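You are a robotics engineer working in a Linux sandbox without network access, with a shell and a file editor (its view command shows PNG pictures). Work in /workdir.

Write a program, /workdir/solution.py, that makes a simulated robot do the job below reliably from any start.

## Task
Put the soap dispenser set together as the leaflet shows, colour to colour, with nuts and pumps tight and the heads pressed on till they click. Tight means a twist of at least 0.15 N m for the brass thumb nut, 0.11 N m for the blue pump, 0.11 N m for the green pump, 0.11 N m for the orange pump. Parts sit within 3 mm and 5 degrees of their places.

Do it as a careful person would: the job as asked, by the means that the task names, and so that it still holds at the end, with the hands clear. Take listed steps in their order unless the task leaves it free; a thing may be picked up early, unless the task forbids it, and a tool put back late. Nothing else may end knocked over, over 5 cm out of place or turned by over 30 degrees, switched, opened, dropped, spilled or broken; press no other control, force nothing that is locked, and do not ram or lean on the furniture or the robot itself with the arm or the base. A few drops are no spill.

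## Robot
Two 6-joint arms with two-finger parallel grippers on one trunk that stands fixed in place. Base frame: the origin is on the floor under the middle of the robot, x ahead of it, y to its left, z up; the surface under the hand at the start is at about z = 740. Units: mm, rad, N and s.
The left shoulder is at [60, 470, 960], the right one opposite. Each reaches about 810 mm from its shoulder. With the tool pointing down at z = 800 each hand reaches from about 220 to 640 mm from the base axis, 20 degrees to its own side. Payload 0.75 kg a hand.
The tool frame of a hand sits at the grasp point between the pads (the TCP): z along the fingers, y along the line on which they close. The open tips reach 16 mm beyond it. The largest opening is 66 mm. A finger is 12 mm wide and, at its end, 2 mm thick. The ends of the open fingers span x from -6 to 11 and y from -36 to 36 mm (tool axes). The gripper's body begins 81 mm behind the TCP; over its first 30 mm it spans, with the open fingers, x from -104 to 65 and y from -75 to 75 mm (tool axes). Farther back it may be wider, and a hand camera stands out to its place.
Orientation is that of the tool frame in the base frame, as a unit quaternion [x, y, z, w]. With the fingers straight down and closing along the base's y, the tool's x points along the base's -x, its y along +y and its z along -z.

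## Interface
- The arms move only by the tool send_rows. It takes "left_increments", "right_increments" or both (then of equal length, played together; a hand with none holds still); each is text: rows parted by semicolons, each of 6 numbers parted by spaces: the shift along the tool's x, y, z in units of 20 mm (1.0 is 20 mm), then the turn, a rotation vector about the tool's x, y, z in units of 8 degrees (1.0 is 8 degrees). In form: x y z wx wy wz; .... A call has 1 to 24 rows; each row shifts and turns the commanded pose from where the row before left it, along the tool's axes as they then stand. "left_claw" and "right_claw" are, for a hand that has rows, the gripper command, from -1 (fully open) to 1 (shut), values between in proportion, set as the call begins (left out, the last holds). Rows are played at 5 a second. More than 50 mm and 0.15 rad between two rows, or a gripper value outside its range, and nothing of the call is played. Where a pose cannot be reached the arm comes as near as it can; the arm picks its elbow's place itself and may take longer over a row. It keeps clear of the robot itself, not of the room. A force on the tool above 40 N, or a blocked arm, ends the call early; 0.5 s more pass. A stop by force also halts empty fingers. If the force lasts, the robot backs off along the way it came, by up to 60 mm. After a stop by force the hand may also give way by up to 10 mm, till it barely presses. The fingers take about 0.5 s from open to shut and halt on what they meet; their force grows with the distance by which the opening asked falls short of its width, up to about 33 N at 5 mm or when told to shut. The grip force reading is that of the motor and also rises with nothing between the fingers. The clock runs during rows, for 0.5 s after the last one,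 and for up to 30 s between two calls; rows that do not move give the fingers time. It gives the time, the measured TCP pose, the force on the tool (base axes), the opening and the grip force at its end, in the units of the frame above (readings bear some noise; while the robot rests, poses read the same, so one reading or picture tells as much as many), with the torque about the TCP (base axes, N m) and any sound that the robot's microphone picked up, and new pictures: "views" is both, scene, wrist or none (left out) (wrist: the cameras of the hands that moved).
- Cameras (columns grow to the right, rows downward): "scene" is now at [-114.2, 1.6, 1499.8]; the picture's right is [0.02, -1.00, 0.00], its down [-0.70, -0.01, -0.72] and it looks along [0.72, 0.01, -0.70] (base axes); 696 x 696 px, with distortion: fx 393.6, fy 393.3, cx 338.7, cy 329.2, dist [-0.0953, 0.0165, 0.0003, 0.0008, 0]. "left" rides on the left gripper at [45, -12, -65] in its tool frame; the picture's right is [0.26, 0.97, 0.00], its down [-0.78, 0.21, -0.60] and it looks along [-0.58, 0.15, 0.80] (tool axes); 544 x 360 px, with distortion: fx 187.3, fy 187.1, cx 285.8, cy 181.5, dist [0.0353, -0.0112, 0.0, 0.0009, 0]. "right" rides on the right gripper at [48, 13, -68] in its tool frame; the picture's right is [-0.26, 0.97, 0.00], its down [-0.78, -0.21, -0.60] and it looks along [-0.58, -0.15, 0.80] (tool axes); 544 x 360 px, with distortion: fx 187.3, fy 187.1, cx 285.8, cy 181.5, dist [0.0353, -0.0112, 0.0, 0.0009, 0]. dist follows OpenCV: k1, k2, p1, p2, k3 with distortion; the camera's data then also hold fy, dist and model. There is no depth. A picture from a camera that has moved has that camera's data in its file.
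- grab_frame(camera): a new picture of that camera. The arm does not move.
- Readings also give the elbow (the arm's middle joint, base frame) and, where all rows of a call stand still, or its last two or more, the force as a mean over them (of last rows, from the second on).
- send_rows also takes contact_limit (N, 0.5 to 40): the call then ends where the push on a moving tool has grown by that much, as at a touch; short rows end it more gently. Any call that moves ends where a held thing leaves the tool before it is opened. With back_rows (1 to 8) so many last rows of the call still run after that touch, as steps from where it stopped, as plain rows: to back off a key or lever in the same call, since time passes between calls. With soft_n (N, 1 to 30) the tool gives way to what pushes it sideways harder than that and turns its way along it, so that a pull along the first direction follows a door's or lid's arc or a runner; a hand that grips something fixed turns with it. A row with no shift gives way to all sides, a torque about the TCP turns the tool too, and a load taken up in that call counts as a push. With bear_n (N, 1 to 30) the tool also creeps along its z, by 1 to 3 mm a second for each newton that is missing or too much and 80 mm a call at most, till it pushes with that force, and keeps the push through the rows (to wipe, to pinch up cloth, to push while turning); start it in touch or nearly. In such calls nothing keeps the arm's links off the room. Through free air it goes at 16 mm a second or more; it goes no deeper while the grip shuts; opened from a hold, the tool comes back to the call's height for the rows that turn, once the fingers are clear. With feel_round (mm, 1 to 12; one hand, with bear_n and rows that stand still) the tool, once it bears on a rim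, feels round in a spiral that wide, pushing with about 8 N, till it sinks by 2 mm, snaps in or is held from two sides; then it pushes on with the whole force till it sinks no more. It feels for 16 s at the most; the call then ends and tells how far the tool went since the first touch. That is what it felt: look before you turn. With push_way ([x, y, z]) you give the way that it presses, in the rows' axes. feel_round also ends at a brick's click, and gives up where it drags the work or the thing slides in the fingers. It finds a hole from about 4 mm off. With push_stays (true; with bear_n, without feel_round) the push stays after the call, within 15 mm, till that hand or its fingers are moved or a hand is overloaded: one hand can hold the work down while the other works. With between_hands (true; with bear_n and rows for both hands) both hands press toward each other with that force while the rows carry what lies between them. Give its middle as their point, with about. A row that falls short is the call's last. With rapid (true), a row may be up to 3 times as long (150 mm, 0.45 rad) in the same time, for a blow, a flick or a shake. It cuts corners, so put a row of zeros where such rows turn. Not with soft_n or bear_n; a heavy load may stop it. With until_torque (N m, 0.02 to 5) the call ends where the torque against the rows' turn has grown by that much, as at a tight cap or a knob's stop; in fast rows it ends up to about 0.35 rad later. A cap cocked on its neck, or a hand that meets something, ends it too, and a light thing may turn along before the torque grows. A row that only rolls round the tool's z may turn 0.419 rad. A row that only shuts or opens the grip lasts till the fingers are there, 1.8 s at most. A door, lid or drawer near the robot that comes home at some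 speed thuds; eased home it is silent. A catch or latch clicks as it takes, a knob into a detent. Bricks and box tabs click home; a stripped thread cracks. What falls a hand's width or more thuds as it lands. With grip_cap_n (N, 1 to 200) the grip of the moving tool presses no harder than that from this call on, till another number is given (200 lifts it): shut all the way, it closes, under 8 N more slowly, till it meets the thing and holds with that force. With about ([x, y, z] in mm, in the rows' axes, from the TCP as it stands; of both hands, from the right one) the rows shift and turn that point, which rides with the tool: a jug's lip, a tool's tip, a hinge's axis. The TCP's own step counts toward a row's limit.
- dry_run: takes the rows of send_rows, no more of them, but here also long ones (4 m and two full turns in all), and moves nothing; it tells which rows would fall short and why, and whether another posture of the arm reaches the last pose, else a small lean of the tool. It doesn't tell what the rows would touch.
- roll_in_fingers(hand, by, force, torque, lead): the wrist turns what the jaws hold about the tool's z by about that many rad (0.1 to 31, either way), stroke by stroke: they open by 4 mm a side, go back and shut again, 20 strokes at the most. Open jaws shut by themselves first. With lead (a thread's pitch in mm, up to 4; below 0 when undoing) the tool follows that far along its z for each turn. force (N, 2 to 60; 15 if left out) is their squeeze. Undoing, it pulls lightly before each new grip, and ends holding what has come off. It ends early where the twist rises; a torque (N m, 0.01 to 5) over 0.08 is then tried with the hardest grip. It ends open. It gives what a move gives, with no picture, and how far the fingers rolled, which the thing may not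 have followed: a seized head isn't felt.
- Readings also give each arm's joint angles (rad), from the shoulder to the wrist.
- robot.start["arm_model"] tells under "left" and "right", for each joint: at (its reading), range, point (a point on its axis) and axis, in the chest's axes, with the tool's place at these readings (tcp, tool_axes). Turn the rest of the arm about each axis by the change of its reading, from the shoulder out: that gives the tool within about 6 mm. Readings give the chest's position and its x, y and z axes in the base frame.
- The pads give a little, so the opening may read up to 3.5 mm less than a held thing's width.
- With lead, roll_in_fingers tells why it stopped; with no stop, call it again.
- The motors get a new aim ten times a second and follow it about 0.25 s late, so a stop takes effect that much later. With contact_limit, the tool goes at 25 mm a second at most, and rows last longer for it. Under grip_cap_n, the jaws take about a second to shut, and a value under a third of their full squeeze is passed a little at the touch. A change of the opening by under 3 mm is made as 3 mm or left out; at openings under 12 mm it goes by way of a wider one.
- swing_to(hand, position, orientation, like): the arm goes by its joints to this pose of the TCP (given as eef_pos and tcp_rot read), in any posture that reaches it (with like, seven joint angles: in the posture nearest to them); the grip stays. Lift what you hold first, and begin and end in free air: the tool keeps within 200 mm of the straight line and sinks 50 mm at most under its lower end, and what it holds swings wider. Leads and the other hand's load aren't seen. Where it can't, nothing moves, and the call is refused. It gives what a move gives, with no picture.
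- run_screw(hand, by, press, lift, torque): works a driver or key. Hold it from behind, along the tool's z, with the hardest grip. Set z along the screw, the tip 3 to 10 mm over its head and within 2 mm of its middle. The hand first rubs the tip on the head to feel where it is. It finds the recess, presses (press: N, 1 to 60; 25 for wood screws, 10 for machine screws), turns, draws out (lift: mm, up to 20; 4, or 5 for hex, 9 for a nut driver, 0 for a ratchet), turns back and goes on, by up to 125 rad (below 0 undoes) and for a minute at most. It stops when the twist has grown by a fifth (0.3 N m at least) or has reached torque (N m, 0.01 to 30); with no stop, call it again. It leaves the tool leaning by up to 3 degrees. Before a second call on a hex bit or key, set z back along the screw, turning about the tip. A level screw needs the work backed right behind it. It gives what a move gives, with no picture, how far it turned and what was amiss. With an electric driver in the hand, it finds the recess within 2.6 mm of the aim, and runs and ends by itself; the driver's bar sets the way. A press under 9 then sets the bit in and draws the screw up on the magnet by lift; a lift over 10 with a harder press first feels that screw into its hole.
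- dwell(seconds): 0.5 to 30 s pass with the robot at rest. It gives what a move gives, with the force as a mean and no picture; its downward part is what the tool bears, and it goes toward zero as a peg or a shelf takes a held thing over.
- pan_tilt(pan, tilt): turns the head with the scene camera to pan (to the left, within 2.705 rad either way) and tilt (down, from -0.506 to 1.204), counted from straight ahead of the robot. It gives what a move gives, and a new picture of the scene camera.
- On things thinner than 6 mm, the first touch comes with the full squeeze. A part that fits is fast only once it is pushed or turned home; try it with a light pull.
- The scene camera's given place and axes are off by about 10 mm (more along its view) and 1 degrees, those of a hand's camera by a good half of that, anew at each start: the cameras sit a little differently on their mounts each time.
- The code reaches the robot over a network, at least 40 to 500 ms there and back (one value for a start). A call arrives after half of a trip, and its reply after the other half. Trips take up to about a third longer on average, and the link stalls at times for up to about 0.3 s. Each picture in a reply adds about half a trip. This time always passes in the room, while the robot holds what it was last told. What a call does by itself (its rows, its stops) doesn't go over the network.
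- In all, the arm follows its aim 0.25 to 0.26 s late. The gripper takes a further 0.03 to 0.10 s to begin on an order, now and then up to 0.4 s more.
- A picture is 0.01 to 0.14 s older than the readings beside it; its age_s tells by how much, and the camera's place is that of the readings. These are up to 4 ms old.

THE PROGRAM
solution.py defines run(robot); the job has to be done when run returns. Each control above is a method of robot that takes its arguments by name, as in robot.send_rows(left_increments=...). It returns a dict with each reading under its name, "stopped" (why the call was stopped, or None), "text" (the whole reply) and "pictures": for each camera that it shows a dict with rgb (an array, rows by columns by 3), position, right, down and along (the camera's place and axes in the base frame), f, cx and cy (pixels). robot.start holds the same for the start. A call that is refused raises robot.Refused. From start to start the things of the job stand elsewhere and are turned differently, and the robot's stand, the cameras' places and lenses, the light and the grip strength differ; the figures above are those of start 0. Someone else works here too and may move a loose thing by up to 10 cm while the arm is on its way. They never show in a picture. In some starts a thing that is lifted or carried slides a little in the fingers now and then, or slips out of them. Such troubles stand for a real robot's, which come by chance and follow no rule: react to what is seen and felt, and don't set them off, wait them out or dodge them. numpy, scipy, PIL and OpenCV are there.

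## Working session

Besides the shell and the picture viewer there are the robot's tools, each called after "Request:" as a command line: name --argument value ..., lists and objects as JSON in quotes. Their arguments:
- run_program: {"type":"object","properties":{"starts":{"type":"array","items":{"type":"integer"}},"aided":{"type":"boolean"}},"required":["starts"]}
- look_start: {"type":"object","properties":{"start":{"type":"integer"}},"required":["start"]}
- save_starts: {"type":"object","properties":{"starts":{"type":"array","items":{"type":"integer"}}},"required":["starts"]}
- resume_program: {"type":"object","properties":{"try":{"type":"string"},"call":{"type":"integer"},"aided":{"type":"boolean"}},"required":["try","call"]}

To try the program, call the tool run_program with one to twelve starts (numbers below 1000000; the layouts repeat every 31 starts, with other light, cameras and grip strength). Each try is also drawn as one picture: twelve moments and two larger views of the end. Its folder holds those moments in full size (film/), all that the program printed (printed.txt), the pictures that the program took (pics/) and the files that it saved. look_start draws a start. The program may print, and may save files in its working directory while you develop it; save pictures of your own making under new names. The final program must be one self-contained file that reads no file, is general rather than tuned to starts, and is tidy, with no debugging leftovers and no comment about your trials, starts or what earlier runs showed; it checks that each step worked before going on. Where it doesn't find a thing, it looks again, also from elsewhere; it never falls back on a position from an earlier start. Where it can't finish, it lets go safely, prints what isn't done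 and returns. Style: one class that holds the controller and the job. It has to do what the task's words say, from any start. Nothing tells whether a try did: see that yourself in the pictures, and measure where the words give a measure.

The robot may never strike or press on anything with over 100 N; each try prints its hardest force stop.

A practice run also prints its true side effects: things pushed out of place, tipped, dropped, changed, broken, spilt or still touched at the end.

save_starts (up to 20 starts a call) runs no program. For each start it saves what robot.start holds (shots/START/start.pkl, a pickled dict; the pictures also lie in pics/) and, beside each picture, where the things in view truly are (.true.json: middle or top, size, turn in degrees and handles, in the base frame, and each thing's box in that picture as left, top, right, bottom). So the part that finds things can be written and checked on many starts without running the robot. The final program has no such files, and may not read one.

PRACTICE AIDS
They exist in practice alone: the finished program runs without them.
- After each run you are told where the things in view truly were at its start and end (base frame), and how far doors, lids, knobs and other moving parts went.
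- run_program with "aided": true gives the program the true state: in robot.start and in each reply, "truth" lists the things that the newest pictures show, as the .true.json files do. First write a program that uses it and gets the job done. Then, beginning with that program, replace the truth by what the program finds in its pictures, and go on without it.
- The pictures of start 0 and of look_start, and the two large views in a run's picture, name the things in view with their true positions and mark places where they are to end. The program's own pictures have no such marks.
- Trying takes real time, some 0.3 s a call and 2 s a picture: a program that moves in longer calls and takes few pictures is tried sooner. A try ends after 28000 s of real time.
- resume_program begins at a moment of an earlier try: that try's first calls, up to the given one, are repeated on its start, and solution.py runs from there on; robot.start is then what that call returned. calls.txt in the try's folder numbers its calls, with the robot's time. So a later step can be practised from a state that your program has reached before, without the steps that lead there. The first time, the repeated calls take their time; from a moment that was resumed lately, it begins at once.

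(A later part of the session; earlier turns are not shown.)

```bash
cd /workdir && cat src/e_motion.py src/f_survey.py
```

```text
# --------------------------------------------------------------- the program

STIFFNESS = np.array([72.0, 230, 260, 80, 90, 10.4])
SAG = np.array([0, 3.0, 2.15, 8, 8, 0]) / 1000
FRICTION = np.array([2.3, 3.8, 3.3, 3, 3.3, 2.6]) / 1000
FRICTION_UNDER_LOAD = 0.0015
ROW_UNITS = np.r_[[20.0] * 3, [np.radians(8)] * 3]
BAR_WEIGHT, FULL_GRIP = 2.8, 200
NO_PUSH = np.zeros(6)
ORDER = ([f"{colour} bottle" for colour in COLOURS[::-1]] + ["neck bar", "left nut", "right nut"]
         + [f"{colour} {kind}" for kind in ("pump", "head") for colour in COLOURS])

# Heights above its seat at which a part hovers, is stirred and has surely entered, for each mouth that it passes.
MOUTHS = {"bottle": [(27, 15, 8)], "bar": [(29, 13.5, 6.5)], "nut": [(11, 5, 3)],
          "pump": [(114, 102, 95), (15, 5, 5)], "head": [(8, 2, 0.7)]}
# How a part is stirred: the radius and rounds of a spiral, a turn, and the pushes (N) during it and after it.
STIRS = {"bottle": Record(radius=2.0, rounds=1, turn=0.04, push=0, shove=0),
         "bar": Record(radius=1.2, rounds=1, turn=0.008, push=0, shove=0),
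         "nut": Record(radius=2.5, rounds=2, turn=0, push=2.5, shove=3),
         "pump": Record(radius=1.8, rounds=1, turn=0, push=0, shove=0),
         "head": Record(radius=2.0, rounds=1, turn=0, push=2.5, shove=9)}
# Where a part enters by little, the top of its counterpart is felt first: how far aside, and how high above the seat.
RIMS = {"nut": (5.0, 6.0), "head": (6.0, 3.0)}
# A thread's travel and pitch, the grips (N) that run it down and tighten it, and the twist (N m) to reach.
THREADS = {"nut": Record(travel=6.5, pitch=1.0, light=12, firm=18, firmest=30, tight=0.2),
           "pump": Record(travel=4.4, pitch=3.0, light=9, firm=15, firmest=24, tight=0.15)}
SNUG, LONG_STROKE, SHORT_STROKE = 0.06, 3.3, 0.8
BOTTLE_PLAY = np.radians(5.5)
SNAP_TRAVEL, SNAP_FORCES = 9.0, (25, 30, 35, 38)
# How far, and by how many degrees, a fixture may be dragged out of the way.
DRAGS = {"pump holder": Record(distances=(35, 70, 110, 160), turns=(0, 20, -20, 40, -40)),
         "stand": Record(distances=(12, 24), turns=(0, 8, -8))}
Setback = RuntimeError


class Assembler:
    """Holds the controller, what is known of the table, and the job."""

    def __init__(self, robot):
        self.robot = robot
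        self.reading = robot.start
        self.arms = {}
        for hand in HANDS:
            q = self.read_joints(hand)
            self.arms[hand] = Record(offset=np.zeros(6), mount=MOUNTS[hand], aim=q - SAG * gravity_torque(hand, q),
                                     goal=q, drag=np.zeros(6), push=np.zeros(6),
                                     held=None, grip=None, hold=None, sight=None)
        self.things, self.homes, self.area = {}, {}, None
        self.fitted, self.fast, self.done, self.lost = [], set(), [], set()
        self.sunk, self.dragged, self.searched = dict.fromkeys(ORDER, 0.0), {}, set()
        self.trying, self.failed = None, []
        self.floor = TABLE + 125

    # ---- moving the arms

    def read_joints(self, hand):
        """The motors' angles, refined by the finer reading of the tool's place."""
        q = np.delete(np.array(self.reading[hand + "_joint angles"], float), 2)
        place = forward(hand, q)[:3, 3]
        J = jacobian(hand, q, place)[:3]
        return q + J.T @ np.linalg.solve(J @ J.T + 2e4 * np.eye(3), self.reading[hand + "_eef_pos"] - place)

    def joints(self, hand):
        return self.read_joints(hand) + self.arms[hand].offset

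    def tool(self, hand):
        return forward(hand, self.joints(hand))

    def target(self, hand):
        return forward(hand, self.arms[hand].goal)

    def gap(self, hand):
        return float(self.reading[hand + "_finger_gap"])

    def note(self, reply):
        if "time" in reply:
            self.reading = reply
        return reply

    def command_for(self, hand, q):
        """The motors' aim that brings the soft joints to q, against weight, friction and the wanted push."""
        arm = self.arms[hand]
        wrench = arm.push + np.r_[0, 0, BAR_WEIGHT * (arm.held == "neck bar"), 0, 0, 0]
        torque = jacobian(hand, q, apply(forward(hand, q), PAD)).T @ (wrench * [0.001, 0.001, 0.001, 1, 1, 1])
        load = gravity_torque(hand, q)
        friction = FRICTION + FRICTION_UNDER_LOAD * np.abs(load - torque)
        return q - arm.offset - SAG * load + arm.drag * friction + torque / STIFFNESS

    def note_stop(self, hand):
        """A stop leaves the motors aiming at about where the arm has got to; the next swing makes that exact."""
        arm = self.arms[hand]
        arm.goal, arm.drag, arm.push = self.joints(hand), np.zeros(6), np.zeros(6)
        arm.aim = self.command_for(hand, arm.goal)

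    def send(self, hand, aims, **options):
        """Plays a list of the motors' aims; a stop is a setback, unless it is the one on torque that was asked for."""
        arm = self.arms[hand]
        poses = [forward(hand, aim) for aim in [arm.aim] + aims]
        rows = []
        for before, after in zip(poses, poses[1:]):
            step = to_vector(inverse(before) @ after)
            parts = int(max(np.linalg.norm(step[:3]) / 48, np.linalg.norm(step[3:]) / 0.145)) + 1
            marks = [between(before, after, k / parts) for k in range(parts + 1)]
            rows += [to_vector(inverse(a) @ b) / ROW_UNITS for a, b in zip(marks, marks[1:])]
        arm.aim = aims[-1]
        for first in range(0, len(rows), 24):
            text = "; ".join(" ".join(f"{value:.5f}" for value in row) for row in rows[first:first + 24])
            reply = self.note(self.robot.send_rows(**{hand + "_increments": text}, **options))
            if reply["stopped"] or "out of reach" in reply["text"]:
                self.note_stop(hand)
                if "torque grew" in (reply["stopped"] or ""):
                    break
                raise Setback(f"the {hand} arm stopped: {reply['stopped'] or 'out of reach'}")
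        return reply

    def play(self, hand, path, push=None, **options):
        """Moves through joint angles; a push (N and N m, base axes) is given for each of them or for the last."""
        arm = self.arms[hand]
        pushes = arm.push if push is None else np.array(push, float)
        if pushes.ndim == 1:
            pushes = np.linspace(arm.push, pushes, len(path) + 1)[1:]
        aims = []
        for q, arm.push in zip(path, pushes):
            arm.drag = np.clip(arm.drag + (q - arm.goal) / 0.0012, -1, 1)
            arm.goal = q
            aims.append(self.command_for(hand, q))
        return self.send(hand, aims, **options)

    def follow(self, hand, poses, **options):
        path = joint_path(hand, poses, self.arms[hand].goal, JOINT_SPARE)
        if path is None:
            raise Setback(f"the {hand} arm can't follow its way")
        return self.play(hand, path, **options)

    def slide(self, hand, T, step=20.0, **options):
        """Moves the tool along a straight line."""
        return self.follow(hand, straight(self.target(hand), T, step), **options)

    def settle(self, hand):
        """Corrects what the soft joints fell short, by their readings; much of that means an obstacle."""
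        arm = self.arms[hand]
        extra = np.zeros(6)
        for count in range(4):
            miss = np.linalg.norm((apply(self.target(hand), PAD) - apply(self.tool(hand), PAD)) * [1, 1, 0.6])
            if miss < 1.2 or count == 3:
                break
            short = arm.goal - self.joints(hand)
            extra = (extra + 0.5 * np.clip(short, -0.008, 0.008)) * (arm.drag * np.sign(short) > 0.9)
            arm.drag = np.clip(short / 0.002, -1, 1)
            self.send(hand, [self.command_for(hand, arm.goal) + extra])
        if miss > 5:
            raise Setback(f"something is in the {hand} hand's way")

    def swing(self, hand, q):
        """Goes by the joints, in shorter swings if need be; this also sets the commanded pose anew."""
        arm = self.arms[hand]
        length = np.abs((q - arm.goal) * SWEEP).max()
        if length < 1:
            arm.drag = np.clip((q - self.joints(hand)) / 0.002, -1, 1)
            aim = self.command_for(hand, q)
            T = forward(hand, aim)
            try:
                reply = self.note(self.robot.swing_to(
                    hand=hand, position=T[:3, 3].tolist(), like=np.insert(aim, 2, 0).tolist(),
                    orientation=Rotation.from_matrix(T[:3, :3]).as_quat().tolist()))
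            except self.robot.Refused as refusal:
                if length < 0.08:
                    raise Setback(f"the {hand} arm can't swing: {refusal}") from None
            else:
                arm.aim, arm.goal = aim, q
                if reply["stopped"]:
                    self.note_stop(hand)
                    raise Setback(f"the {hand} arm stopped: {reply['stopped']}")
                return
        halfway = [arm.goal + share * (q - arm.goal) for share in (0.5, 0.35, 0.65)]
        self.swing(hand, max(halfway, key=lambda stop: min(abs(stop[4]), 0.3)))
        self.swing(hand, q)

    def set_gap(self, hand, gap, rows=2, **options):
        claw = float(np.clip(1 - 2 * gap / OPEN, -1, 1))
        return self.send(hand, [self.arms[hand].aim] * rows, **{hand + "_claw": claw}, **options)

    def look(self, hand):
        """A new view of a hand's camera, with the fingers blanked out."""
        arm = self.arms[hand]
        view = new_view(self.send(hand, [arm.aim], views="wrist")["pictures"][hand], arm.mount)
        paint(view.hidden, view, finger_ends(self.gap(hand)).pieces + finger_roots(self.gap(hand)), np.eye(4))
        view.hidden = cv2.dilate(view.hidden, np.ones((7, 7), np.uint8))
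        view.hand, view.joints = hand, self.read_joints(hand)
        view.T = camera_pose(view, arm.offset, arm.mount)
        if self.gap(hand) > OPEN - 3:
            arm.sight = Record(K=view.K, lens=view.lens, hidden=view.hidden)
        if arm.held:
            self.measure_grip(hand, view)
        return view

    def measure_grip(self, hand, view):
        """Finds the held part in the fingers, and blanks it out of the view."""
        arm, tool = self.arms[hand], self.tool(hand)
        thing, hold = self.things[arm.held], arm.hold
        if self.is_empty(hand):
            raise Setback(f"the {arm.held} isn't in the fingers")
        if arm.held not in ORDER:
            return
        fit = fit_grip(view, thing.shape, tool, hold.grip, hold.swell or (0.0, 0.8), self.obstacles())
        if fit.share > 0.3:
            arm.grip = inverse(tool) @ fit.T
            if fit.slid or not hold.swell:
                hold.grip, hold.swell = arm.grip, (fit.swell, 0.4)
        thing.T = tool @ arm.grip
        covered = paint(np.zeros_like(view.hidden), view, thing.shape.pieces, thing.T)
        view.hidden = view.hidden | cv2.dilate(covered, np.ones((7, 7), np.uint8))

    def is_empty(self, hand):
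        return self.gap(hand) < max(self.arms[hand].hold.move.width - 8, 0.8)

    def obstacles(self, *left_out):
        """What stands on the table, but for what a hand holds and the names that are left out."""
        held = [arm.held for arm in self.arms.values()]
        return [thing for name, thing in self.things.items() if name not in held and name not in left_out]

    def balls(self, hand):
        """The hand with what it holds."""
        arm = self.arms[hand]
        balls = hand_balls(round(self.gap(hand)))
        return np.vstack([balls, carried(self.things[arm.held].shape, arm.grip)]) if arm.held else balls

    def withdraw(self, hand):
        """Draws the hand, with what it holds, out into the open."""
        arm, T = self.arms[hand], self.target(hand)
        ways = ways_up(T) if arm.held else ways_back(T)
        way = (way_out(hand, arm.goal, self.balls(hand), self.obstacles(), ways)
               or way_out(hand, arm.goal, self.balls(hand), [], ways))
        if way is None:
            self.swing(hand, raised(hand, arm.goal, STANDOFF))
        for stop in way.stops if way else ():
            self.slide(hand, stop, 10)

    def swing_clear(self, hand, q):
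        """Swings to joint angles by a way that is free, if need be after drawing back."""
        for count in range(2):
            if count:
                self.withdraw(hand)
            way = route(hand, self.arms[hand].goal, q, self.balls(hand), self.obstacles(), self.floor)
            for stop in way or ():
                self.swing(hand, stop)
            if way:
                return
        raise Setback(f"the {hand} arm has no free way")

    def park(self, hand):
        if np.abs(self.arms[hand].goal - PARKED).max() > 0.1:
            self.swing_clear(hand, PARKED)

    def travel(self, hand, q):
        """Goes to joint angles, with the other arm out of the way."""
        self.park(OTHER[hand])
        self.swing_clear(hand, q)

    # ---- finding the stand, calibrating and surveying

    def find_stand(self):
        """Finds the stand roughly with the head's camera."""
        for pan, tilt in ((0, 0.85), (0.3, 0.75), (-0.3, 0.75)):
            picture = self.note(self.robot.pan_tilt(pan=pan, tilt=tilt))["pictures"]["scene"]
            axes = np.array([picture[name] for name in ("right", "down", "along")]).T
            view = new_view(picture, pose(axes, picture["position"]), near=False)
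            fit = find_plate([view], STAND, TABLE, *WORKSPACE)
            if fit.share > 0.4:
                self.things["stand"] = Record(shape=STAND, T=fit.T)
                self.things["leaflet"] = Record(shape=LEAFLET, T=find_leaflet([view], fit.T))
                return
        raise Setback("the stand is not to be seen")

    def view_stand(self, hand, count=10):
        """Views of the stand from postures that differ as much as they can, each with the stand's edges in it."""
        stand = self.things["stand"].T
        target = apply(stand, (0, -40 * MIRROR[hand], 30))
        poses = aimed_at(target, 215, range(-180, 180, 20), (5, 20, 35, 50), range(-180, 180, 45))
        q, cost = rate(hand, poses, hand_balls(OPEN), self.obstacles(), self.floor, least=25)
        q, poses = q[cost < 3], poses[cost < 3]
        marks = np.c_[q * [5, 3, 3, 0.8, 1.5, 0.7], 3 * poses[:, :2, 2]]
        chosen = [np.argmax(np.linalg.norm(marks - marks.mean(0), axis=1))]
        while len(chosen) < count:
            chosen.append(np.argmax(np.linalg.norm(marks[:, None] - marks[chosen], axis=2).min(1)))
        views = []
        for view in self.tour(hand, q[chosen]):
            rough = max((fit_shape([view], STAND, lambda x: nudged(T, x), (12, 12, 12, 0.05, 0.05, 0.05), (9, 6, 4, 3, 2))
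                         for T in plate_guesses([view], STAND, TABLE, stand[:2, 3], (70, 70))), key=lambda fit: fit.share)
            view.match = match_edges(view, STAND, rough.T, 2) if rough.share > 0.35 else None
            views.append(view)
        return views

    def tour(self, hand, stops):
        """Views from postures, the nearest one next; those that can't be got at are left out."""
        stops = list(stops)
        while stops:
            q = stops.pop(np.argmin([np.abs((q - self.arms[hand].goal) * SWEEP).sum() for q in stops]))
            try:
                self.travel(hand, q)
            except Setback:
                continue
            yield self.look(hand)

    def calibrate(self, views):
        """Fits both arms' joint offsets and camera mounts, and the stand's pose, to views of the stand."""
        first = self.things["stand"].T
        fingers = {hand: match_fingers([view for view in views if view.hand == hand], MOUNTS[hand]) for hand in HANDS}

        def unpack(x):
            return ({hand: (x[at:at + 6], nudged(MOUNTS[hand], x[at + 6:at + 12])) for hand, at in zip(HANDS, (3, 15))},
                    nudged(first, np.r_[x[:2], 0, 0, 0, x[2]]))

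        def gaps(x):
            arms, stand = unpack(x)
            return np.concatenate([edge_gaps(view.match, inverse(camera_pose(view, *arms[view.hand])) @ stand)
                                   for view in views if view.match]
                                  + [edge_gaps(fingers[hand], inverse(arms[hand][1])) for hand in HANDS])

        spread = np.r_[25, 25, 0.03, np.tile([0.018, 0.008, 0.008, 0.05, 0.03, 0.035, 6, 5, 6, 0.008, 0.008, 0.008], 2)]
        x = zero = np.zeros(len(spread))
        for tolerance, reach in ((30, 0), (8, 0), (3, 4), (1.5, 2), (1.0, 2), (0.8, 0)):
            x = robust_fit(gaps, x, zero, spread, tolerance)
            arms, stand = unpack(x)
            for view in views if reach else ():
                view.T = camera_pose(view, *arms[view.hand])
                view.match = match_edges(view, STAND, stand, reach)
        for hand, arm in self.arms.items():
            arm.goal = arm.goal - arm.offset + arms[hand][0]
            arm.offset, arm.mount = arms[hand]
        leaflet = self.things["leaflet"]
        self.things["stand"].T, leaflet.T = stand, stand @ inverse(first) @ leaflet.T
        return min(fit_level([view for view in views if view.hand == hand], STAND, stand, reaches=(2,)).share
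                   for hand in HANDS)

    def view_table(self, hand, cells, count, distances=(190, 230)):
        """Views that between them show points on the table from near by, from above and more than once."""
        sight = self.arms[hand].sight
        poses = []
        for spot in cells[np.linspace(0, len(cells) - 1, min(len(cells), 14)).astype(int)]:
            toward = np.degrees(np.arctan2(*(spot - SHOULDER[hand])[1::-1]))
            poses += [aimed_at(spot, distance, toward + np.array([0, 30, -30]), range(0, 61, 15),
                               (0, 60, -60, 120, -120, 160, -160)) for distance in distances]
        poses = np.vstack(poses)
        q, cost = rate(hand, poses, hand_balls(OPEN), self.obstacles(), self.floor, least=25)
        able = np.argsort(cost)[:min(np.isfinite(cost).sum(), 700)]
        quality = np.zeros((len(able), len(cells)))
        tall = [thing for thing in self.obstacles() if thing.shape.high[2] > 100]
        for row, T in zip(quality, poses[able]):
            sight.T = T @ self.arms[hand].mount
            rays = sight.T[:3, 3] - cells
            distance = np.linalg.norm(rays, axis=1)
            shown = in_sight(sight, project(sight, cells), 20) & (rays @ sight.T[:3, 2] < 0)
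            shown[shown] = unobstructed(sight, cells[shown], tall, 8)
            row[:] = shown * np.clip(2 - distance / 280, 0, 1) * np.minimum(1.2 * rays[:, 2] / distance, 1)
        need, stops = np.ones(len(cells)), []
        for _ in range(min(count, len(able))):
            best = np.argmax(quality @ need / (1 + 0.04 * cost[able]))
            stops.append(q[able[best]])
            need *= 1 - 0.65 * quality[best]
            quality[np.linalg.norm(poses[able, :3, 3] - poses[able[best], :3, 3], axis=1) < 30] *= 0.5
        return list(self.tour(hand, stops))

    def view_area(self, centre, reach, count):
        """Views of a stretch of the table, each empty hand taking its own side."""
        cells = level_grid(centre, reach, TABLE + 12, 40).reshape(-1, 3)
        views = []
        for hand in [hand for hand in HANDS if not self.arms[hand].held]:
            side = cells if self.arms[OTHER[hand]].held else cells[MIRROR[hand] * cells[:, 1] < 30]
            if len(side) > len(cells) / 4:
                self.set_gap(hand, OPEN)
                views += self.view_table(hand, side, count)
        return views

    def place(self, name, T):
        """Notes where a thing is; what is fitted to the stand goes with it."""
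        motion = T @ inverse(self.things[name].T)
        self.things[name].T = T
        for other in self.fitted if name == "stand" else ():
            self.things[other].T = motion @ self.things[other].T

    def locate(self, name, views, centre, reach):
        """Finds a thing in views of a stretch of the table; False if it doesn't show."""
        shape, others = SHAPES[name], self.obstacles(name, *self.lost)
        if shape.kind in RESTING and shape is not BAR:
            fit = find_part(views, shape, others, centre, reach)
            found = fit is not None and fit.score > 0.3
        else:
            heights = (TABLE + REST.high[2], TABLE) if shape is BAR else (TABLE,)
            fit = max((find_plate(views, shape, height, centre, reach, others) for height in heights),
                      key=lambda fit: fit.share)
            found = fit.share > 0.35
        if found:
            self.things.setdefault(name, Record(shape=shape, T=fit.T))
            self.place(name, fit.T)
        return found

    def is_on_seat(self, name, views):
        """Whether a part that was last seen by its seat is there still, seated or perched on the mouth."""
        if name not in ORDER or not self.homes or self.support_of(name) not in ["stand"] + self.fitted:
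            return False
        thing, seat = self.things[name], self.seat_of(name)
        if np.linalg.norm((thing.T - seat)[:2, 3]) > 40:
            return False
        last, views = thing.T, best_views(views, apply(seat, thing.shape.middle), 4)
        turn = heading(inverse(seat) @ last) if thing.shape.kind == "head" else 0
        thing.T = seat @ pose(rot_z(turn), -self.sunk[name] * UP)
        if views and self.sits(name, views):
            self.fitted += [name] * (name not in self.fitted)
            thing.T = self.upright(name)
            return True
        thing.T = last
        if name in self.fitted:
            self.fitted.remove(name)
            self.fast.discard(name)
        return bool(views) and self.refit(name, views, (5, 5, 8, 0.15, 0.15, 0.15), 0.55).seen

    def search(self, name):
        """Looks for a thing where it was last seen, and then all over the table."""
        areas = [(*WORKSPACE, 11), (WORKSPACE[0], np.add(WORKSPACE[1], 40), 14)]
        if name in self.things:
            thing = self.things[name]
            areas.insert(0, (apply(thing.T, thing.shape.middle)[:2], (130, 130), 5))
        views = []
        self.floor = TABLE + SHAPES[name].high[2]
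        for centre, reach, count in areas:
            views += self.view_area(centre, reach, count)
            if views and (self.is_on_seat(name, views) or self.locate(name, views, centre, reach)):
                self.lost.discard(name)
                self.searched.add(name)
                self.floor = TABLE
                return
        raise Setback(f"the {name} is not to be found")

    def survey(self):
        """Calibrates the arms and finds all things on the table."""
        for hand in HANDS:
            self.set_gap(hand, OPEN)
            self.park(hand)
        self.find_stand()
        views = []
        for hand in HANDS:
            views += self.view_stand(hand)
        if self.calibrate(views) < 0.4:
            raise Setback("the arms and the stand don't agree")
        views += self.view_area(*WORKSPACE, 11)
        self.things["leaflet"].T = find_leaflet(views, self.things["stand"].T)
        for name in [name for name in list(SHAPES)[1:] if not self.locate(name, views, *WORKSPACE)]:
            self.search(name)
        self.things["rest"] = Record(shape=REST, T=shifted(self.things["neck bar"].T, -REST.high[2] * UP))
        self.things["left nut"], self.things["right nut"] = sorted(
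            (self.things["left nut"], self.things["right nut"]), key=lambda nut: -nut.T[1, 3])
        self.homes = {name: thing.T for name, thing in self.things.items()}
        self.area = ConvexHull([apply(thing.T, thing.shape.middle)[:2] for thing in self.obstacles("leaflet")]).equations
        self.floor = TABLE
```

```bash
cd /workdir && cat src/g_handling.py src/h_job.py src/z_run.py
```

```text
    # ---- taking things up and putting them down

    def refit(self, name, views, spread=None, least=0.35):
        """Fits a thing anew to views from near by; the fit says whether it is seen about where it was thought to be."""
        thing = self.things[name]
        if spread is None and (thing.shape.kind not in RESTING or thing.shape is BAR):
            spread = (4, 4, 0.8, 0.002, 0.002, 0.02)
        T = thing.T
        if name in self.fitted:
            T = self.upright(name)
        elif thing.shape.kind not in RESTING:
            T = pose(rot_z(heading(T)), np.r_[T[:2, 3], TABLE])
        parts = [part for part in ORDER[:4] if name == "stand" and part in self.fitted and part not in self.lost]
        fit = fit_part(views, stand_with(*parts) if parts else thing.shape, T, spread, reaches=(9, 6, 4, 3, 2),
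                       blockers=self.obstacles(name, *self.lost, *parts))
        fit.seen = fit.share > least
        if fit.seen:
            self.place(name, fit.T)
        return fit

    def upright(self, name):
        """The pose of a fitted part, level and at the height that its seat gives it."""
        T = self.things[name].T
        return pose(rot_z(heading(T)), np.r_[T[:2, 3], self.seat_of(name)[2, 3] - self.sunk[name]])

    def glimpse(self, name, views):
        """Refits a thing, and first the stand if it is fitted to that."""
        if name not in self.fitted:
            return self.refit(name, views)
        stand, fit = self.refit("stand", views), self.refit(name, views, (2, 2, 2, 0.01, 0.01, 0.1))
        fit.absent = stand.absent
        return fit

    def sight(self, name, views):
        """Refits a thing that has to be there. The stand may be hidden; a part that has stirred may have toppled."""
        fit = self.glimpse(name, views)
        if name in ["stand"] + self.fitted:
            there = fit.seen or not fit.absent
        else:
            stirred = name in ORDER and (fit.share < 0.55 or np.linalg.norm(fit.x[:3]) > 6)
            there = fit.seen and not (stirred and name not in self.searched)
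        if not there:
            self.lost.update([name] + ["stand"] * (name in self.fitted))
            raise Setback(f"the {name} isn't as it was")

    def peek(self, hand, name, view):
        """A view from a little aside, where the held part hides less of a thing."""
        thing, T = self.things[name], self.target(hand)

        def shown(way):
            moved = Record(**{**vars(view), "T": shifted(view.T, way)})
            return len(outline(moved, thing.shape, thing.T, self.obstacles(name))[0])

        for way in sorted(ring(65, 65, 10, sides=8), key=shown, reverse=True):
            if way_out(hand, self.arms[hand].goal, self.balls(hand), self.obstacles(), [[way]]):
                self.slide(hand, shifted(T, way), 12)
                view = self.look(hand)
                self.slide(hand, T, 12)
                break
        return view

    def ranked(self, moves):
        """Moves from the best to the worst; those like one that has gone wrong cost more."""
        for move in moves:
            move.cost += 3 * sum(move.hand == bad.hand and np.abs(move.q - bad.q).max() < 0.35 for bad in self.failed)
        return sorted(moves, key=lambda move: move.cost)

    def reach_for(self, name, move):
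        """Brings the open hand round a thing, correcting by sight."""
        hand, thing, self.trying = move.hand, self.things[name], move
        self.set_gap(hand, move.opening)
        self.travel(hand, move.entry.q)
        views = [self.look(hand)]
        self.sight(name, views)
        for stop in move.entry.stops[-2::-1]:
            self.slide(hand, thing.T @ inverse(move.T) @ stop, 10)
            views.append(self.look(hand))
            self.sight(name, views)
        for other, neighbour in self.things.items():
            near = np.linalg.norm(apply(neighbour.T, neighbour.shape.corners) - thing.T[:3, 3], axis=1).min() < 110
            if near and other not in (name, "leaflet", *self.fitted) and name not in self.fitted:
                self.refit(other, views)
        way = straight(self.target(hand), thing.T @ move.grasp, 8)
        if clearance(hand_balls(move.opening), np.array(way), self.obstacles()).min() < 0.3:
            raise Setback(f"there is no room to take the {name} that way")
        self.follow(hand, way)
        self.settle(hand)

    def take(self, name, move):
        """Grips a thing and measures how it sits in the fingers."""
        hand, arm, thing = move.hand, self.arms[move.hand], self.things[name]
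        self.reach_for(name, move)
        self.set_gap(hand, 0, grip_cap_n=FULL_GRIP)
        arm.held, arm.grip = name, inverse(self.tool(hand)) @ thing.T
        arm.grip[1, 3] -= apply(arm.grip, apply(move.grasp, PAD))[1]
        arm.hold = Record(move=move, grip=arm.grip, swell=None)
        return self.look(hand)

    def pick_up(self, name, move):
        self.take(name, move)
        self.withdraw(move.hand)
        self.look(move.hand)

    def let_go(self, hand):
        """Takes the strain off the arm and opens the fingers."""
        arm = self.arms[hand]
        self.things[arm.held].T, arm.held = self.tool(hand) @ arm.grip, None
        self.play(hand, [self.joints(hand)] * 2, push=NO_PUSH)
        self.set_gap(hand, arm.hold.move.opening)

    def hold_table(self, hand):
        """The grip that a hand has, as a table of grasps."""
        arm = self.arms[hand]
        row = Record(**{**vars(arm.hold.move), "pose": inverse(arm.grip), "cost": 0})
        return table_of(self.things[arm.held].shape.kind, [row])

    def stopover(self, hand, later=None):
        """The best way to lay the held part down, to be taken up anew or later on."""
        name = self.arms[hand].held
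        thing, things, hold = self.things[name], self.obstacles(), self.hold_table(hand)
        places = [(0, self.homes[name])] if thing.shape is BAR else free_places(thing.shape, thing.T, things + (later or []), self.area)
        fittings = fitting_costs(thing.shape, self.goals(name), later or things)
        stops = stopovers(thing.shape, places, [(hand, hold, 0)], fittings, later or things)
        return first_free(self.ranked(put_moves(hand, hold, stops, things, 40, DETOUR)), thing.shape, things)

    def lay_down(self, move):
        hand, arm, self.trying = move.hand, self.arms[move.hand], move
        name = arm.held
        self.travel(hand, move.lift.q)
        self.look(hand)
        for stop in move.lift.stops[-2::-1]:
            self.slide(hand, stop, 10)
        tool = move.T @ inverse(arm.grip)
        lowest = apply(move.T, self.things[name].shape.corners)[:, 2].min()
        self.slide(hand, shifted(tool, (max(lowest, TABLE) - lowest - 1.5) * UP), 6)
        self.let_go(hand)
        self.things[name].T = move.T
        self.lost.add(name)
        self.withdraw(hand)
        self.search(name)

    # ---- fitting the parts

    def support_of(self, name):
        colour, kind = name.split()
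        return {"pump": colour + " bottle", "head": colour + " pump"}.get(kind, "stand")

    def seat_of(self, name):
        """Where a part sits before it is tightened or pressed; pumps and heads go by what bears them."""
        seat = self.things["stand"].T @ pose(None, (0, *SEATS[name]))
        support = self.support_of(name)
        if support in self.fitted:
            bearer = self.things[support]
            seat[:2, 3] = apply(bearer.T, (0, 0, bearer.shape.high[2]))[:2]
        return seat

    def goals(self, name):
        """The poses in which a part may be seated, each with a cost. A head can be turned to the front afterwards."""
        seat = self.seat_of(name)
        if SHAPES[name].kind != "head":
            return [(0, seat)]
        return [(abs(turn) / 150 + 1.5 * (turn != 0), seat @ pose(rot_z(np.radians(180 + turn)))) for turn in range(-180, 180, 30)]

    def fitting(self, hand):
        """The best way to bring the held part down onto its seat."""
        name = self.arms[hand].held
        hold, lift = self.hold_table(hand), LIFT[SHAPES[name].kind]
        for move in self.ranked(put_moves(hand, hold, self.goals(name), self.obstacles(), lift, hold.fitting)):
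            tool = forward(hand, move.q)
            move.rise = joint_path(hand, straight(tool, shifted(tool, (lift + 10) * UP), 15), move.q)
            if move.rise:
                return move
        return None

    def peck(self, hand, goal, mouth, stir):
        """Lifts the tool, lowers it toward a goal, stirs, and lowers it on."""
        hover, stirred, entered = mouth
        start, above = self.target(hand), shifted(goal, hover * UP)
        stops = [start, shifted(start, max(above[2, 3] - start[2, 3], 0) * UP), above, shifted(goal, stirred * UP)]
        poses = [T for a, b, step in zip(stops, stops[1:], (6, 8, 3)) for T in straight(a, b, step)]
        pushes = [0] * len(poses)
        for a in np.arange(1, 8 * stir.rounds + 1) * np.pi / 4:
            aside = stir.radius * min(a / (1.5 + 9 * (stir.rounds - 1)), 1) * np.array([np.cos(a), np.sin(a), 0])
            poses.append(shifted(turned_about(stops[-1], apply(goal, PAD), stir.turn * np.sin(2 * a)), aside))
            pushes.append(stir.push)
        poses += [stops[-1]] * 2 if stir.shove else straight(stops[-1], shifted(goal, min(entered - 3, stirred) * UP), 3)
        pushes += [stir.shove] * (len(poses) - len(pushes))
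        self.follow(hand, poses, push=np.outer(pushes, [0, 0, -1, 0, 0, 0]))

    def seat(self, name, move):
        """Sets the held part on its counterpart by sight, and feels for the mouth where it is caught."""
        hand, arm, kind = move.hand, self.arms[move.hand], SHAPES[name].kind
        spin, self.trying = pose(rot_z(heading(inverse(self.seat_of(name)) @ move.T))), move
        stir, rise = STIRS[kind], 0.0

        def goal():
            return shifted(self.seat_of(name), rise * UP) @ spin @ inverse(arm.grip)

        def miss():
            return (self.tool(hand) @ arm.grip)[:3, 3] - (goal() @ arm.grip)[:3, 3]

        self.travel(hand, move.rise[-1])
        support, views = self.support_of(name), [self.look(hand)]
        if kind == "bar" or not self.glimpse(support, views).seen:
            views.append(self.peek(hand, support, views[0]))
            self.sight(support, views)
        for mouth in MOUTHS[kind]:
            hover, stirred, entered = mouth
            for count in range(15):
                if count % 4 == 0:
                    self.slide(hand, shifted(goal(), hover * UP), 8, push=NO_PUSH)
                    views = views[-2:] + [self.look(hand)]
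                    self.glimpse(support, views)
                    if kind in RIMS:
                        aside, top = RIMS[kind]
                        self.peck(hand, shifted(goal(), aside * (-1) ** (count // 4) * goal()[:3, 1]), mouth,
                                  Record(rounds=0, shove=stir.shove))
                        rise = np.clip(rise + miss()[2] - top, -3.5, 4.5)
                way = np.array([np.cos(2.4 * count), np.sin(2.4 * count), 0])
                self.peck(hand, shifted(goal(), np.sqrt(count) * way), mouth, stir)
                if entered < miss()[2] < stirred and not stir.shove:
                    self.slide(hand, shifted(goal(), miss() * [1, 1, 0] + (entered - 5) * UP), 4)
                if miss()[2] < entered:
                    break
            else:
                self.slide(hand, shifted(self.target(hand), (LIFT[kind] - miss()[2]) * UP), 8, push=NO_PUSH)
                self.lost.add("stand")
                raise Setback(f"the {name} doesn't go in")
        for _ in range(3):
            self.slide(hand, shifted(goal(), miss() * [1, 1, 0] - 2.5 * UP), 4, push=NO_PUSH)
            if miss()[2] < 2:
                break
            self.peck(hand, self.target(hand), (0, 0, 3), stir)
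        self.fitted.append(name)
        self.things[name].T, self.sunk[name] = self.seat_of(name) @ spin, 0.0
        if kind != "head" or move.width != TURNED_WIDTH[kind] or lean(self.tool(hand)) < 115:
            self.let_go(hand)
            self.things[name].T = self.seat_of(name) @ spin
            self.leave(hand, name)

    def sits(self, name, views):
        """Whether a part is seen to sit upright in its place."""
        self.refit("stand", views)
        fit = self.refit(name, views, (2, 2, 4, 0.03, 0.03, 0.1), 0.25)
        off = fit.T[:3, 3] - self.seat_of(name)[:3, 3] + self.sunk[name] * UP
        highest = max(MOUTHS[SHAPES[name].kind][-1][2], 5)
        return fit.seen and np.abs(off[:2]).max() < 6 and -8 < off[2] < highest and lean(fit.T) < 6

    def leave(self, hand, name):
        """Draws the open hand back from a fitted part, and checks that it sits right."""
        self.withdraw(hand)
        if not self.sits(name, [self.look(hand)]):
            self.lost.update((name, "stand"))
            raise Setback(f"the {name} doesn't seem to sit right")
        self.things[name].T = self.upright(name)

    # ---- turning and pressing

    def swing_round(self, hand, axis, angle, step=0.14, **options):
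        """Turns the tool about the vertical through a point, and tells how far it got."""
        start = self.target(hand)
        turns = np.linspace(0, angle, int(abs(angle) / step) + 2)[1:]
        self.follow(hand, [turned_about(start, axis, turn) for turn in turns], **options)
        return angle / 2 + wrap(heading(self.target(hand) @ inverse(start)) - angle / 2)

    def best_turn(self, name, angles):
        thing, things = self.things[name], self.obstacles(name)
        move = first_free(self.ranked(turn_moves(thing.shape, thing.T, angles, things)), thing.shape, things, False)
        if move is None:
            raise Setback(f"no hand can turn the {name}")
        return move

    def tighten(self, name):
        """Runs a nut or pump down with a light grip till it is snug, then turns it firmly till it twice holds the twist."""
        thing, thread = self.things[name], THREADS[SHAPES[name].kind]
        move = self.best_turn(name, [-LONG_STROKE])
        hand, firm = move.hand, thread.firm
        snug, proofs, turned = False, 0, 0.0
        self.reach_for(name, move)
        while turned < 4 * np.pi * thread.travel / thread.pitch + 6 * SHORT_STROKE:
            self.centre_on(name, move)
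            self.set_gap(hand, 0, grip_cap_n=firm if snug else thread.light)
            gap = self.gap(hand)
            if gap < move.width - 6:
                self.lost.update((name, "stand"))
                raise Setback(f"the fingers miss the {name}")
            angle = self.swing_round(hand, thing.T[:3, 3], max(move.angle, -SHORT_STROKE) if snug else move.angle,
                                     SHORT_STROKE / 23.5 if snug else 0.14, until_torque=thread.tight if snug else SNUG)
            stopped, turned = bool(self.reading["stopped"]), turned - angle
            self.sunk[name] = min(self.sunk[name] - angle * thread.pitch / (2 * np.pi), thread.travel)
            far_down = self.sunk[name] > 0.8 * thread.travel
            held = stopped or (far_down and self.gap(hand) < gap - 1.2)
            if snug and not stopped:
                firm = min(1.25 * firm, thread.firmest)
            proofs = proofs + held if snug else 0
            snug = held or (snug and far_down)
            self.set_gap(hand, move.opening)
            if stopped:
                self.swing(hand, self.joints(hand))
            if proofs == 2:
                if self.sunk[name] < thread.travel / 3 and not self.failed:
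                    raise Setback(f"the {name} stops too early")
                self.fast.add(name)
                self.sunk[name] = thread.travel
                return self.leave(hand, name)
            self.swing_round(hand, thing.T[:3, 3], -angle)
        raise Setback(f"the {name} doesn't get tight")

    def centre_on(self, name, move):
        """Sets the open hand on a part's axis, a little toward where the stand began, so that it doesn't wander."""
        hand, thing = move.hand, self.things[name]
        self.glimpse(name, [self.look(hand)])
        thing.T = pose(move.T[:3, :3], self.upright(name)[:3, 3])
        home = apply(self.homes["stand"] @ inverse(self.things["stand"].T), thing.T[:3, 3]) - thing.T[:3, 3]
        self.slide(hand, shifted(thing.T @ move.grasp, np.clip(0.2 * home, -1.5, 1.5) * [1, 1, 0]), 5)

    def askew(self, name):
        """The turn that brings a head's spout to the front."""
        return wrap(heading(self.things["stand"].T) + np.pi - heading(self.things[name].T))

    def press_on(self, name):
        """Presses a seated head down till it clicks, in the grip that it came in or in a new one."""
        for _ in range(3):
            if not self.holder_of(name):
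                self.take(name, self.best_turn(name, [0.2, -0.2]))
            hand = self.holder_of(name)
            if any(self.press(hand, force) for force in SNAP_FORCES):
                self.fast.add(name)
                self.sunk[name] = SNAP_TRAVEL
                return self.swing(hand, self.joints(hand))
            self.let_go(hand)
            self.leave(hand, name)
        raise Setback(f"the {name} doesn't click")

    def face_front(self, name):
        """Turns a head's spout to the front.

        The bottle goes along as far as its play in the well lets it. So the last turns take it to the end of that play,
        and from there to the middle.
        """
        thing = self.things[name]
        for _ in range(7):
            hand = self.holder_of(name)
            if hand is None:
                angle = self.askew(name)
                ways = [way + np.sign(way) * 2 * BOTTLE_PLAY for way in (angle, angle - 2 * np.pi * np.sign(angle))]
                move = self.best_turn(name, ways)
                hand = move.hand
                self.take(name, move)
                self.swing_round(hand, thing.T[:3, 3], move.angle)
            self.refit("stand", [self.look(hand)])
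            near = abs(self.askew(name)) < 0.3
            if near:
                side = np.sign(self.askew(name))
                for beyond in (-1.3 * side * BOTTLE_PLAY, side * BOTTLE_PLAY, 0):
                    self.swing_round(hand, thing.T[:3, 3], self.askew(name) + beyond, 0.04)
                    self.refit("stand", [self.look(hand)])
            self.let_go(hand)
            self.leave(hand, name)
            if near and abs(self.askew(name)) < np.radians(3):
                return
        raise Setback(f"the {name} doesn't face the front")

    def press(self, hand, force):
        """Presses straight down and eases off again in one move; True if that made a click."""
        pushes = np.outer([0.2, 0.4, 0.6, 0.7, 0.8, 0.9, 1, 1, 1, 0.8, 0.6, 0.4, 0.2, 0, 0], [0, 0, -force, 0, 0, 0])
        down = joint_path(hand, [shifted(self.tool(hand), -3 * UP)], self.arms[hand].goal)
        try:
            self.play(hand, down * len(pushes), push=pushes)
        except Setback as setback:
            print(setback)
        return "snap" in self.reading["text"]

    # ---- the job

    def holder_of(self, name):
        return next((hand for hand, arm in self.arms.items() if arm.held == name), None)

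    def best_pick(self, name, later=None):
        thing, things = self.things[name], self.obstacles(name)
        return first_free(self.ranked(pick_moves(thing.shape, thing.T, self.goals(name), things, later, self.area)),
                          thing.shape, things)

    def fetch(self, name, later=None):
        """Gets a part into a hand, unless it is in one."""
        for _ in range(4):
            if self.holder_of(name):
                return self.holder_of(name)
            move = self.best_pick(name, later)
            if move:
                self.pick_up(name, move)
            else:
                self.make_way(name)
        raise Setback(f"the {name} can't be got at")

    def make_way(self, name):
        """Moves the thing that keeps the hands from a part."""
        thing = self.things[name]
        gains = {}
        for other in [other for other in ORDER + list(DRAGS) if other != name and other not in self.fitted]:
            room = clearance(part_balls(thing.shape), thing.T[None], [self.things[other]], floor=0, ample=140)[0]
            if room < 140 and not (other == "stand" and self.fitted):
                gains[other] = min(pick_cost(thing.shape, thing.T, self.obstacles(name, other)), 50) + room / 30
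        for other in sorted(gains, key=gains.get):
            if other in DRAGS:
                move = self.best_drag(other, self.freeing_goals(other, name))
                if move:
                    self.dragged.setdefault(other, self.things[other].T)
                    return self.drag(other, move)
            elif self.best_pick(other, self.obstacles(other)):
                return self.set_aside(other, self.obstacles(other))
        raise Setback(f"the {name} can't be got at")

    def freeing_goals(self, name, part):
        """Where to drag a fixture so that a part can be taken, the best place first."""
        fixture, thing, goals = self.things[name], self.things[part], []
        for far in DRAGS[name].distances:
            for goal in drag_goals(fixture, far, DRAGS[name].turns, self.obstacles(name), self.area):
                motion = goal @ inverse(fixture.T)
                after = {key: Record(shape=other.shape, T=motion @ other.T) if key == name or rides_on(fixture, other) else other
                         for key, other in self.things.items()}
                cost = pick_cost(thing.shape, after.pop(part).T, list(after.values()))
                goals.append((cost + far / 50 + 2 * abs(heading(motion)), goal))
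            if sum(cost < 9 for cost, _ in goals) > 2:
                break
        return [goal for cost, goal in sorted(goals, key=lambda entry: entry[0])[:25] if np.isfinite(cost)]

    def best_drag(self, name, goals):
        """The grasp that drags a fixture to the first of some goals that an arm can bring it to."""
        fixture, things = self.things[name], self.obstacles(name)
        for goal in goals:
            move = first_free(self.ranked(drag_moves(fixture, goal, things)), fixture.shape, things, False)
            if move:
                move.goal = goal
                return move
        return None

    def drag(self, name, move):
        """Drags a fixture over the table, with what lies on it."""
        hand, fixture = move.hand, self.things[name]
        riders = [key for key in ORDER if rides_on(fixture, self.things[key])]
        self.take(name, move)
        start, hold = fixture.T, inverse(fixture.T) @ self.target(hand)
        goal = pose(rot_z(heading(move.goal @ inverse(start))) @ start[:3, :3], np.r_[move.goal[:2, 3], start[2, 3]])
        self.follow(hand, [T @ hold for T in straight(start, goal, 6)])
        self.let_go(hand)
        for key in riders:
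            self.things[key].T = fixture.T @ inverse(start) @ self.things[key].T
        self.lost.update(riders)
        self.withdraw(hand)
        self.sight(name, [self.look(hand)])
        for key in riders:
            self.search(key)

    def put_back(self, name):
        """Drags a fixture that was in the way back to where it stood."""
        fixture, home = self.things[name], self.dragged[name]
        if np.linalg.norm((fixture.T - home)[:2, 3]) > 30 or abs(heading(home @ inverse(fixture.T))) > np.radians(15):
            goals = [shifted(home, way) for way in [0, *ring(10, 10, 0, sides=8), *ring(22, 22, 0, sides=8)]]
            move = self.best_drag(name, (goal for goal in goals if sweeps_clear(fixture, goal, self.obstacles(name))))
            if move is None:
                raise Setback(f"the {name} can't be put back")
            self.drag(name, move)
            self.put_back(name)

    def set_aside(self, name, later):
        move = self.stopover(self.fetch(name, later), later)
        if move is None:
            raise Setback(f"there is no place for the {name}")
        self.lay_down(move)

    def keep_in_reach(self, name):
        """Frees a part, and moves it if it could not be got at any more once the bottles and the bar are in."""
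        thing = self.things[name]

        def later():
            return [Record(shape=other.shape, T=self.seat_of(key) if key in ORDER[:4] else other.T)
                    for key, other in self.things.items() if key != name]

        if not self.holder_of(name) and np.isinf(pick_cost(thing.shape, thing.T, self.obstacles(name))):
            self.make_way(name)
        if self.holder_of(name) or (pick_cost(thing.shape, thing.T, later())
                                    > min(max(pick_cost(thing.shape, thing.T, self.obstacles(name)) + 3, 8), 99)):
            self.set_aside(name, later())

    def fit(self, name):
        """Seats a part, by way of the table where the first grip won't do, and makes it fast."""
        for _ in range(5):
            if name in self.fitted:
                break
            hand = self.fetch(name)
            direct = self.fitting(hand)
            detour = None if direct and direct.cost < DETOUR + 5 else self.stopover(hand)
            if direct and (detour is None or direct.cost < detour.cost):
                self.seat(name, direct)
            elif detour:
                self.lay_down(detour)
        if name not in self.fitted:
            raise Setback(f"the {name} can't be brought to its place")
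        kind = SHAPES[name].kind
        if kind in THREADS and name not in self.fast:
            self.tighten(name)
        if kind == "head" and name not in self.fast:
            self.press_on(name)
        if kind == "head":
            self.face_front(name)
        self.done.append(name)

    def free_hands(self):
        """Notes what isn't held any more, lets go of what is fixed, and draws the hands back from it."""
        for hand, arm in self.arms.items():
            if np.abs(arm.goal - PARKED).max() < 0.1 and not arm.held:
                continue
            self.play(hand, [self.joints(hand)] * 3, push=NO_PUSH)
            if arm.held:
                self.things[arm.held].T = self.tool(hand) @ arm.grip
                if self.is_empty(hand):
                    self.lost.add(arm.held)
                    arm.held = None
                elif arm.held in self.fitted or arm.held not in ORDER:
                    self.let_go(hand)
            if not arm.held and self.gap(hand) < 32:
                self.set_gap(hand, self.gap(hand) + SLACK)
            self.swing(hand, self.joints(hand))
            if clearance(self.balls(hand), self.target(hand)[None], self.obstacles())[0] < 15:
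                self.withdraw(hand)

    def recover(self):
        """After a setback: gets the hands clear and looks for what has got away."""
        self.free_hands()
        for name in sorted(self.lost, key=list(SHAPES).index):
            self.search(name)

    def attempt(self, step, *arguments):
        """Runs a step, and after a setback again."""
        self.failed, self.searched = [], set()
        for count in range(8):
            self.trying = None
            try:
                if count:
                    self.recover()
                return step(*arguments)
            except (Setback, ValueError, self.robot.Refused) as setback:
                print(setback)
                reason = str(setback)
                self.failed += [self.trying] if self.trying else []
        raise Setback(reason)

    def assemble(self):
        self.attempt(self.survey)
        for name in ORDER[4:]:
            self.attempt(self.keep_in_reach, name)
        for name in ORDER:
            self.attempt(self.fit, name)

    def rest_arms(self):
        """Puts down what a hand still holds, and parks both."""
        for hand, arm in self.arms.items():
            if arm.held:
                self.lay_down(self.stopover(hand) or arm.hold.move)
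            self.park(hand)

    def work(self):
        """Does the job; where it can't, it leaves all in a safe state and says what is left."""
        left = []
        try:
            self.assemble()
        except Setback as setback:
            left.append(f"{setback}; not fitted: " + ", ".join(name for name in ORDER if name not in self.done))
            self.lost.clear()
            with suppress(Setback):
                self.free_hands()
        for step in [(self.rest_arms,)] + [(self.put_back, name) for name in self.dragged] + [(self.rest_arms,)]:
            try:
                self.attempt(*step)
            except Setback as setback:
                left.append(str(setback))
        print("Not done: " + "; ".join(left) if left else "The set is put together.")


def run(robot):
    Assembler(robot).work()
```

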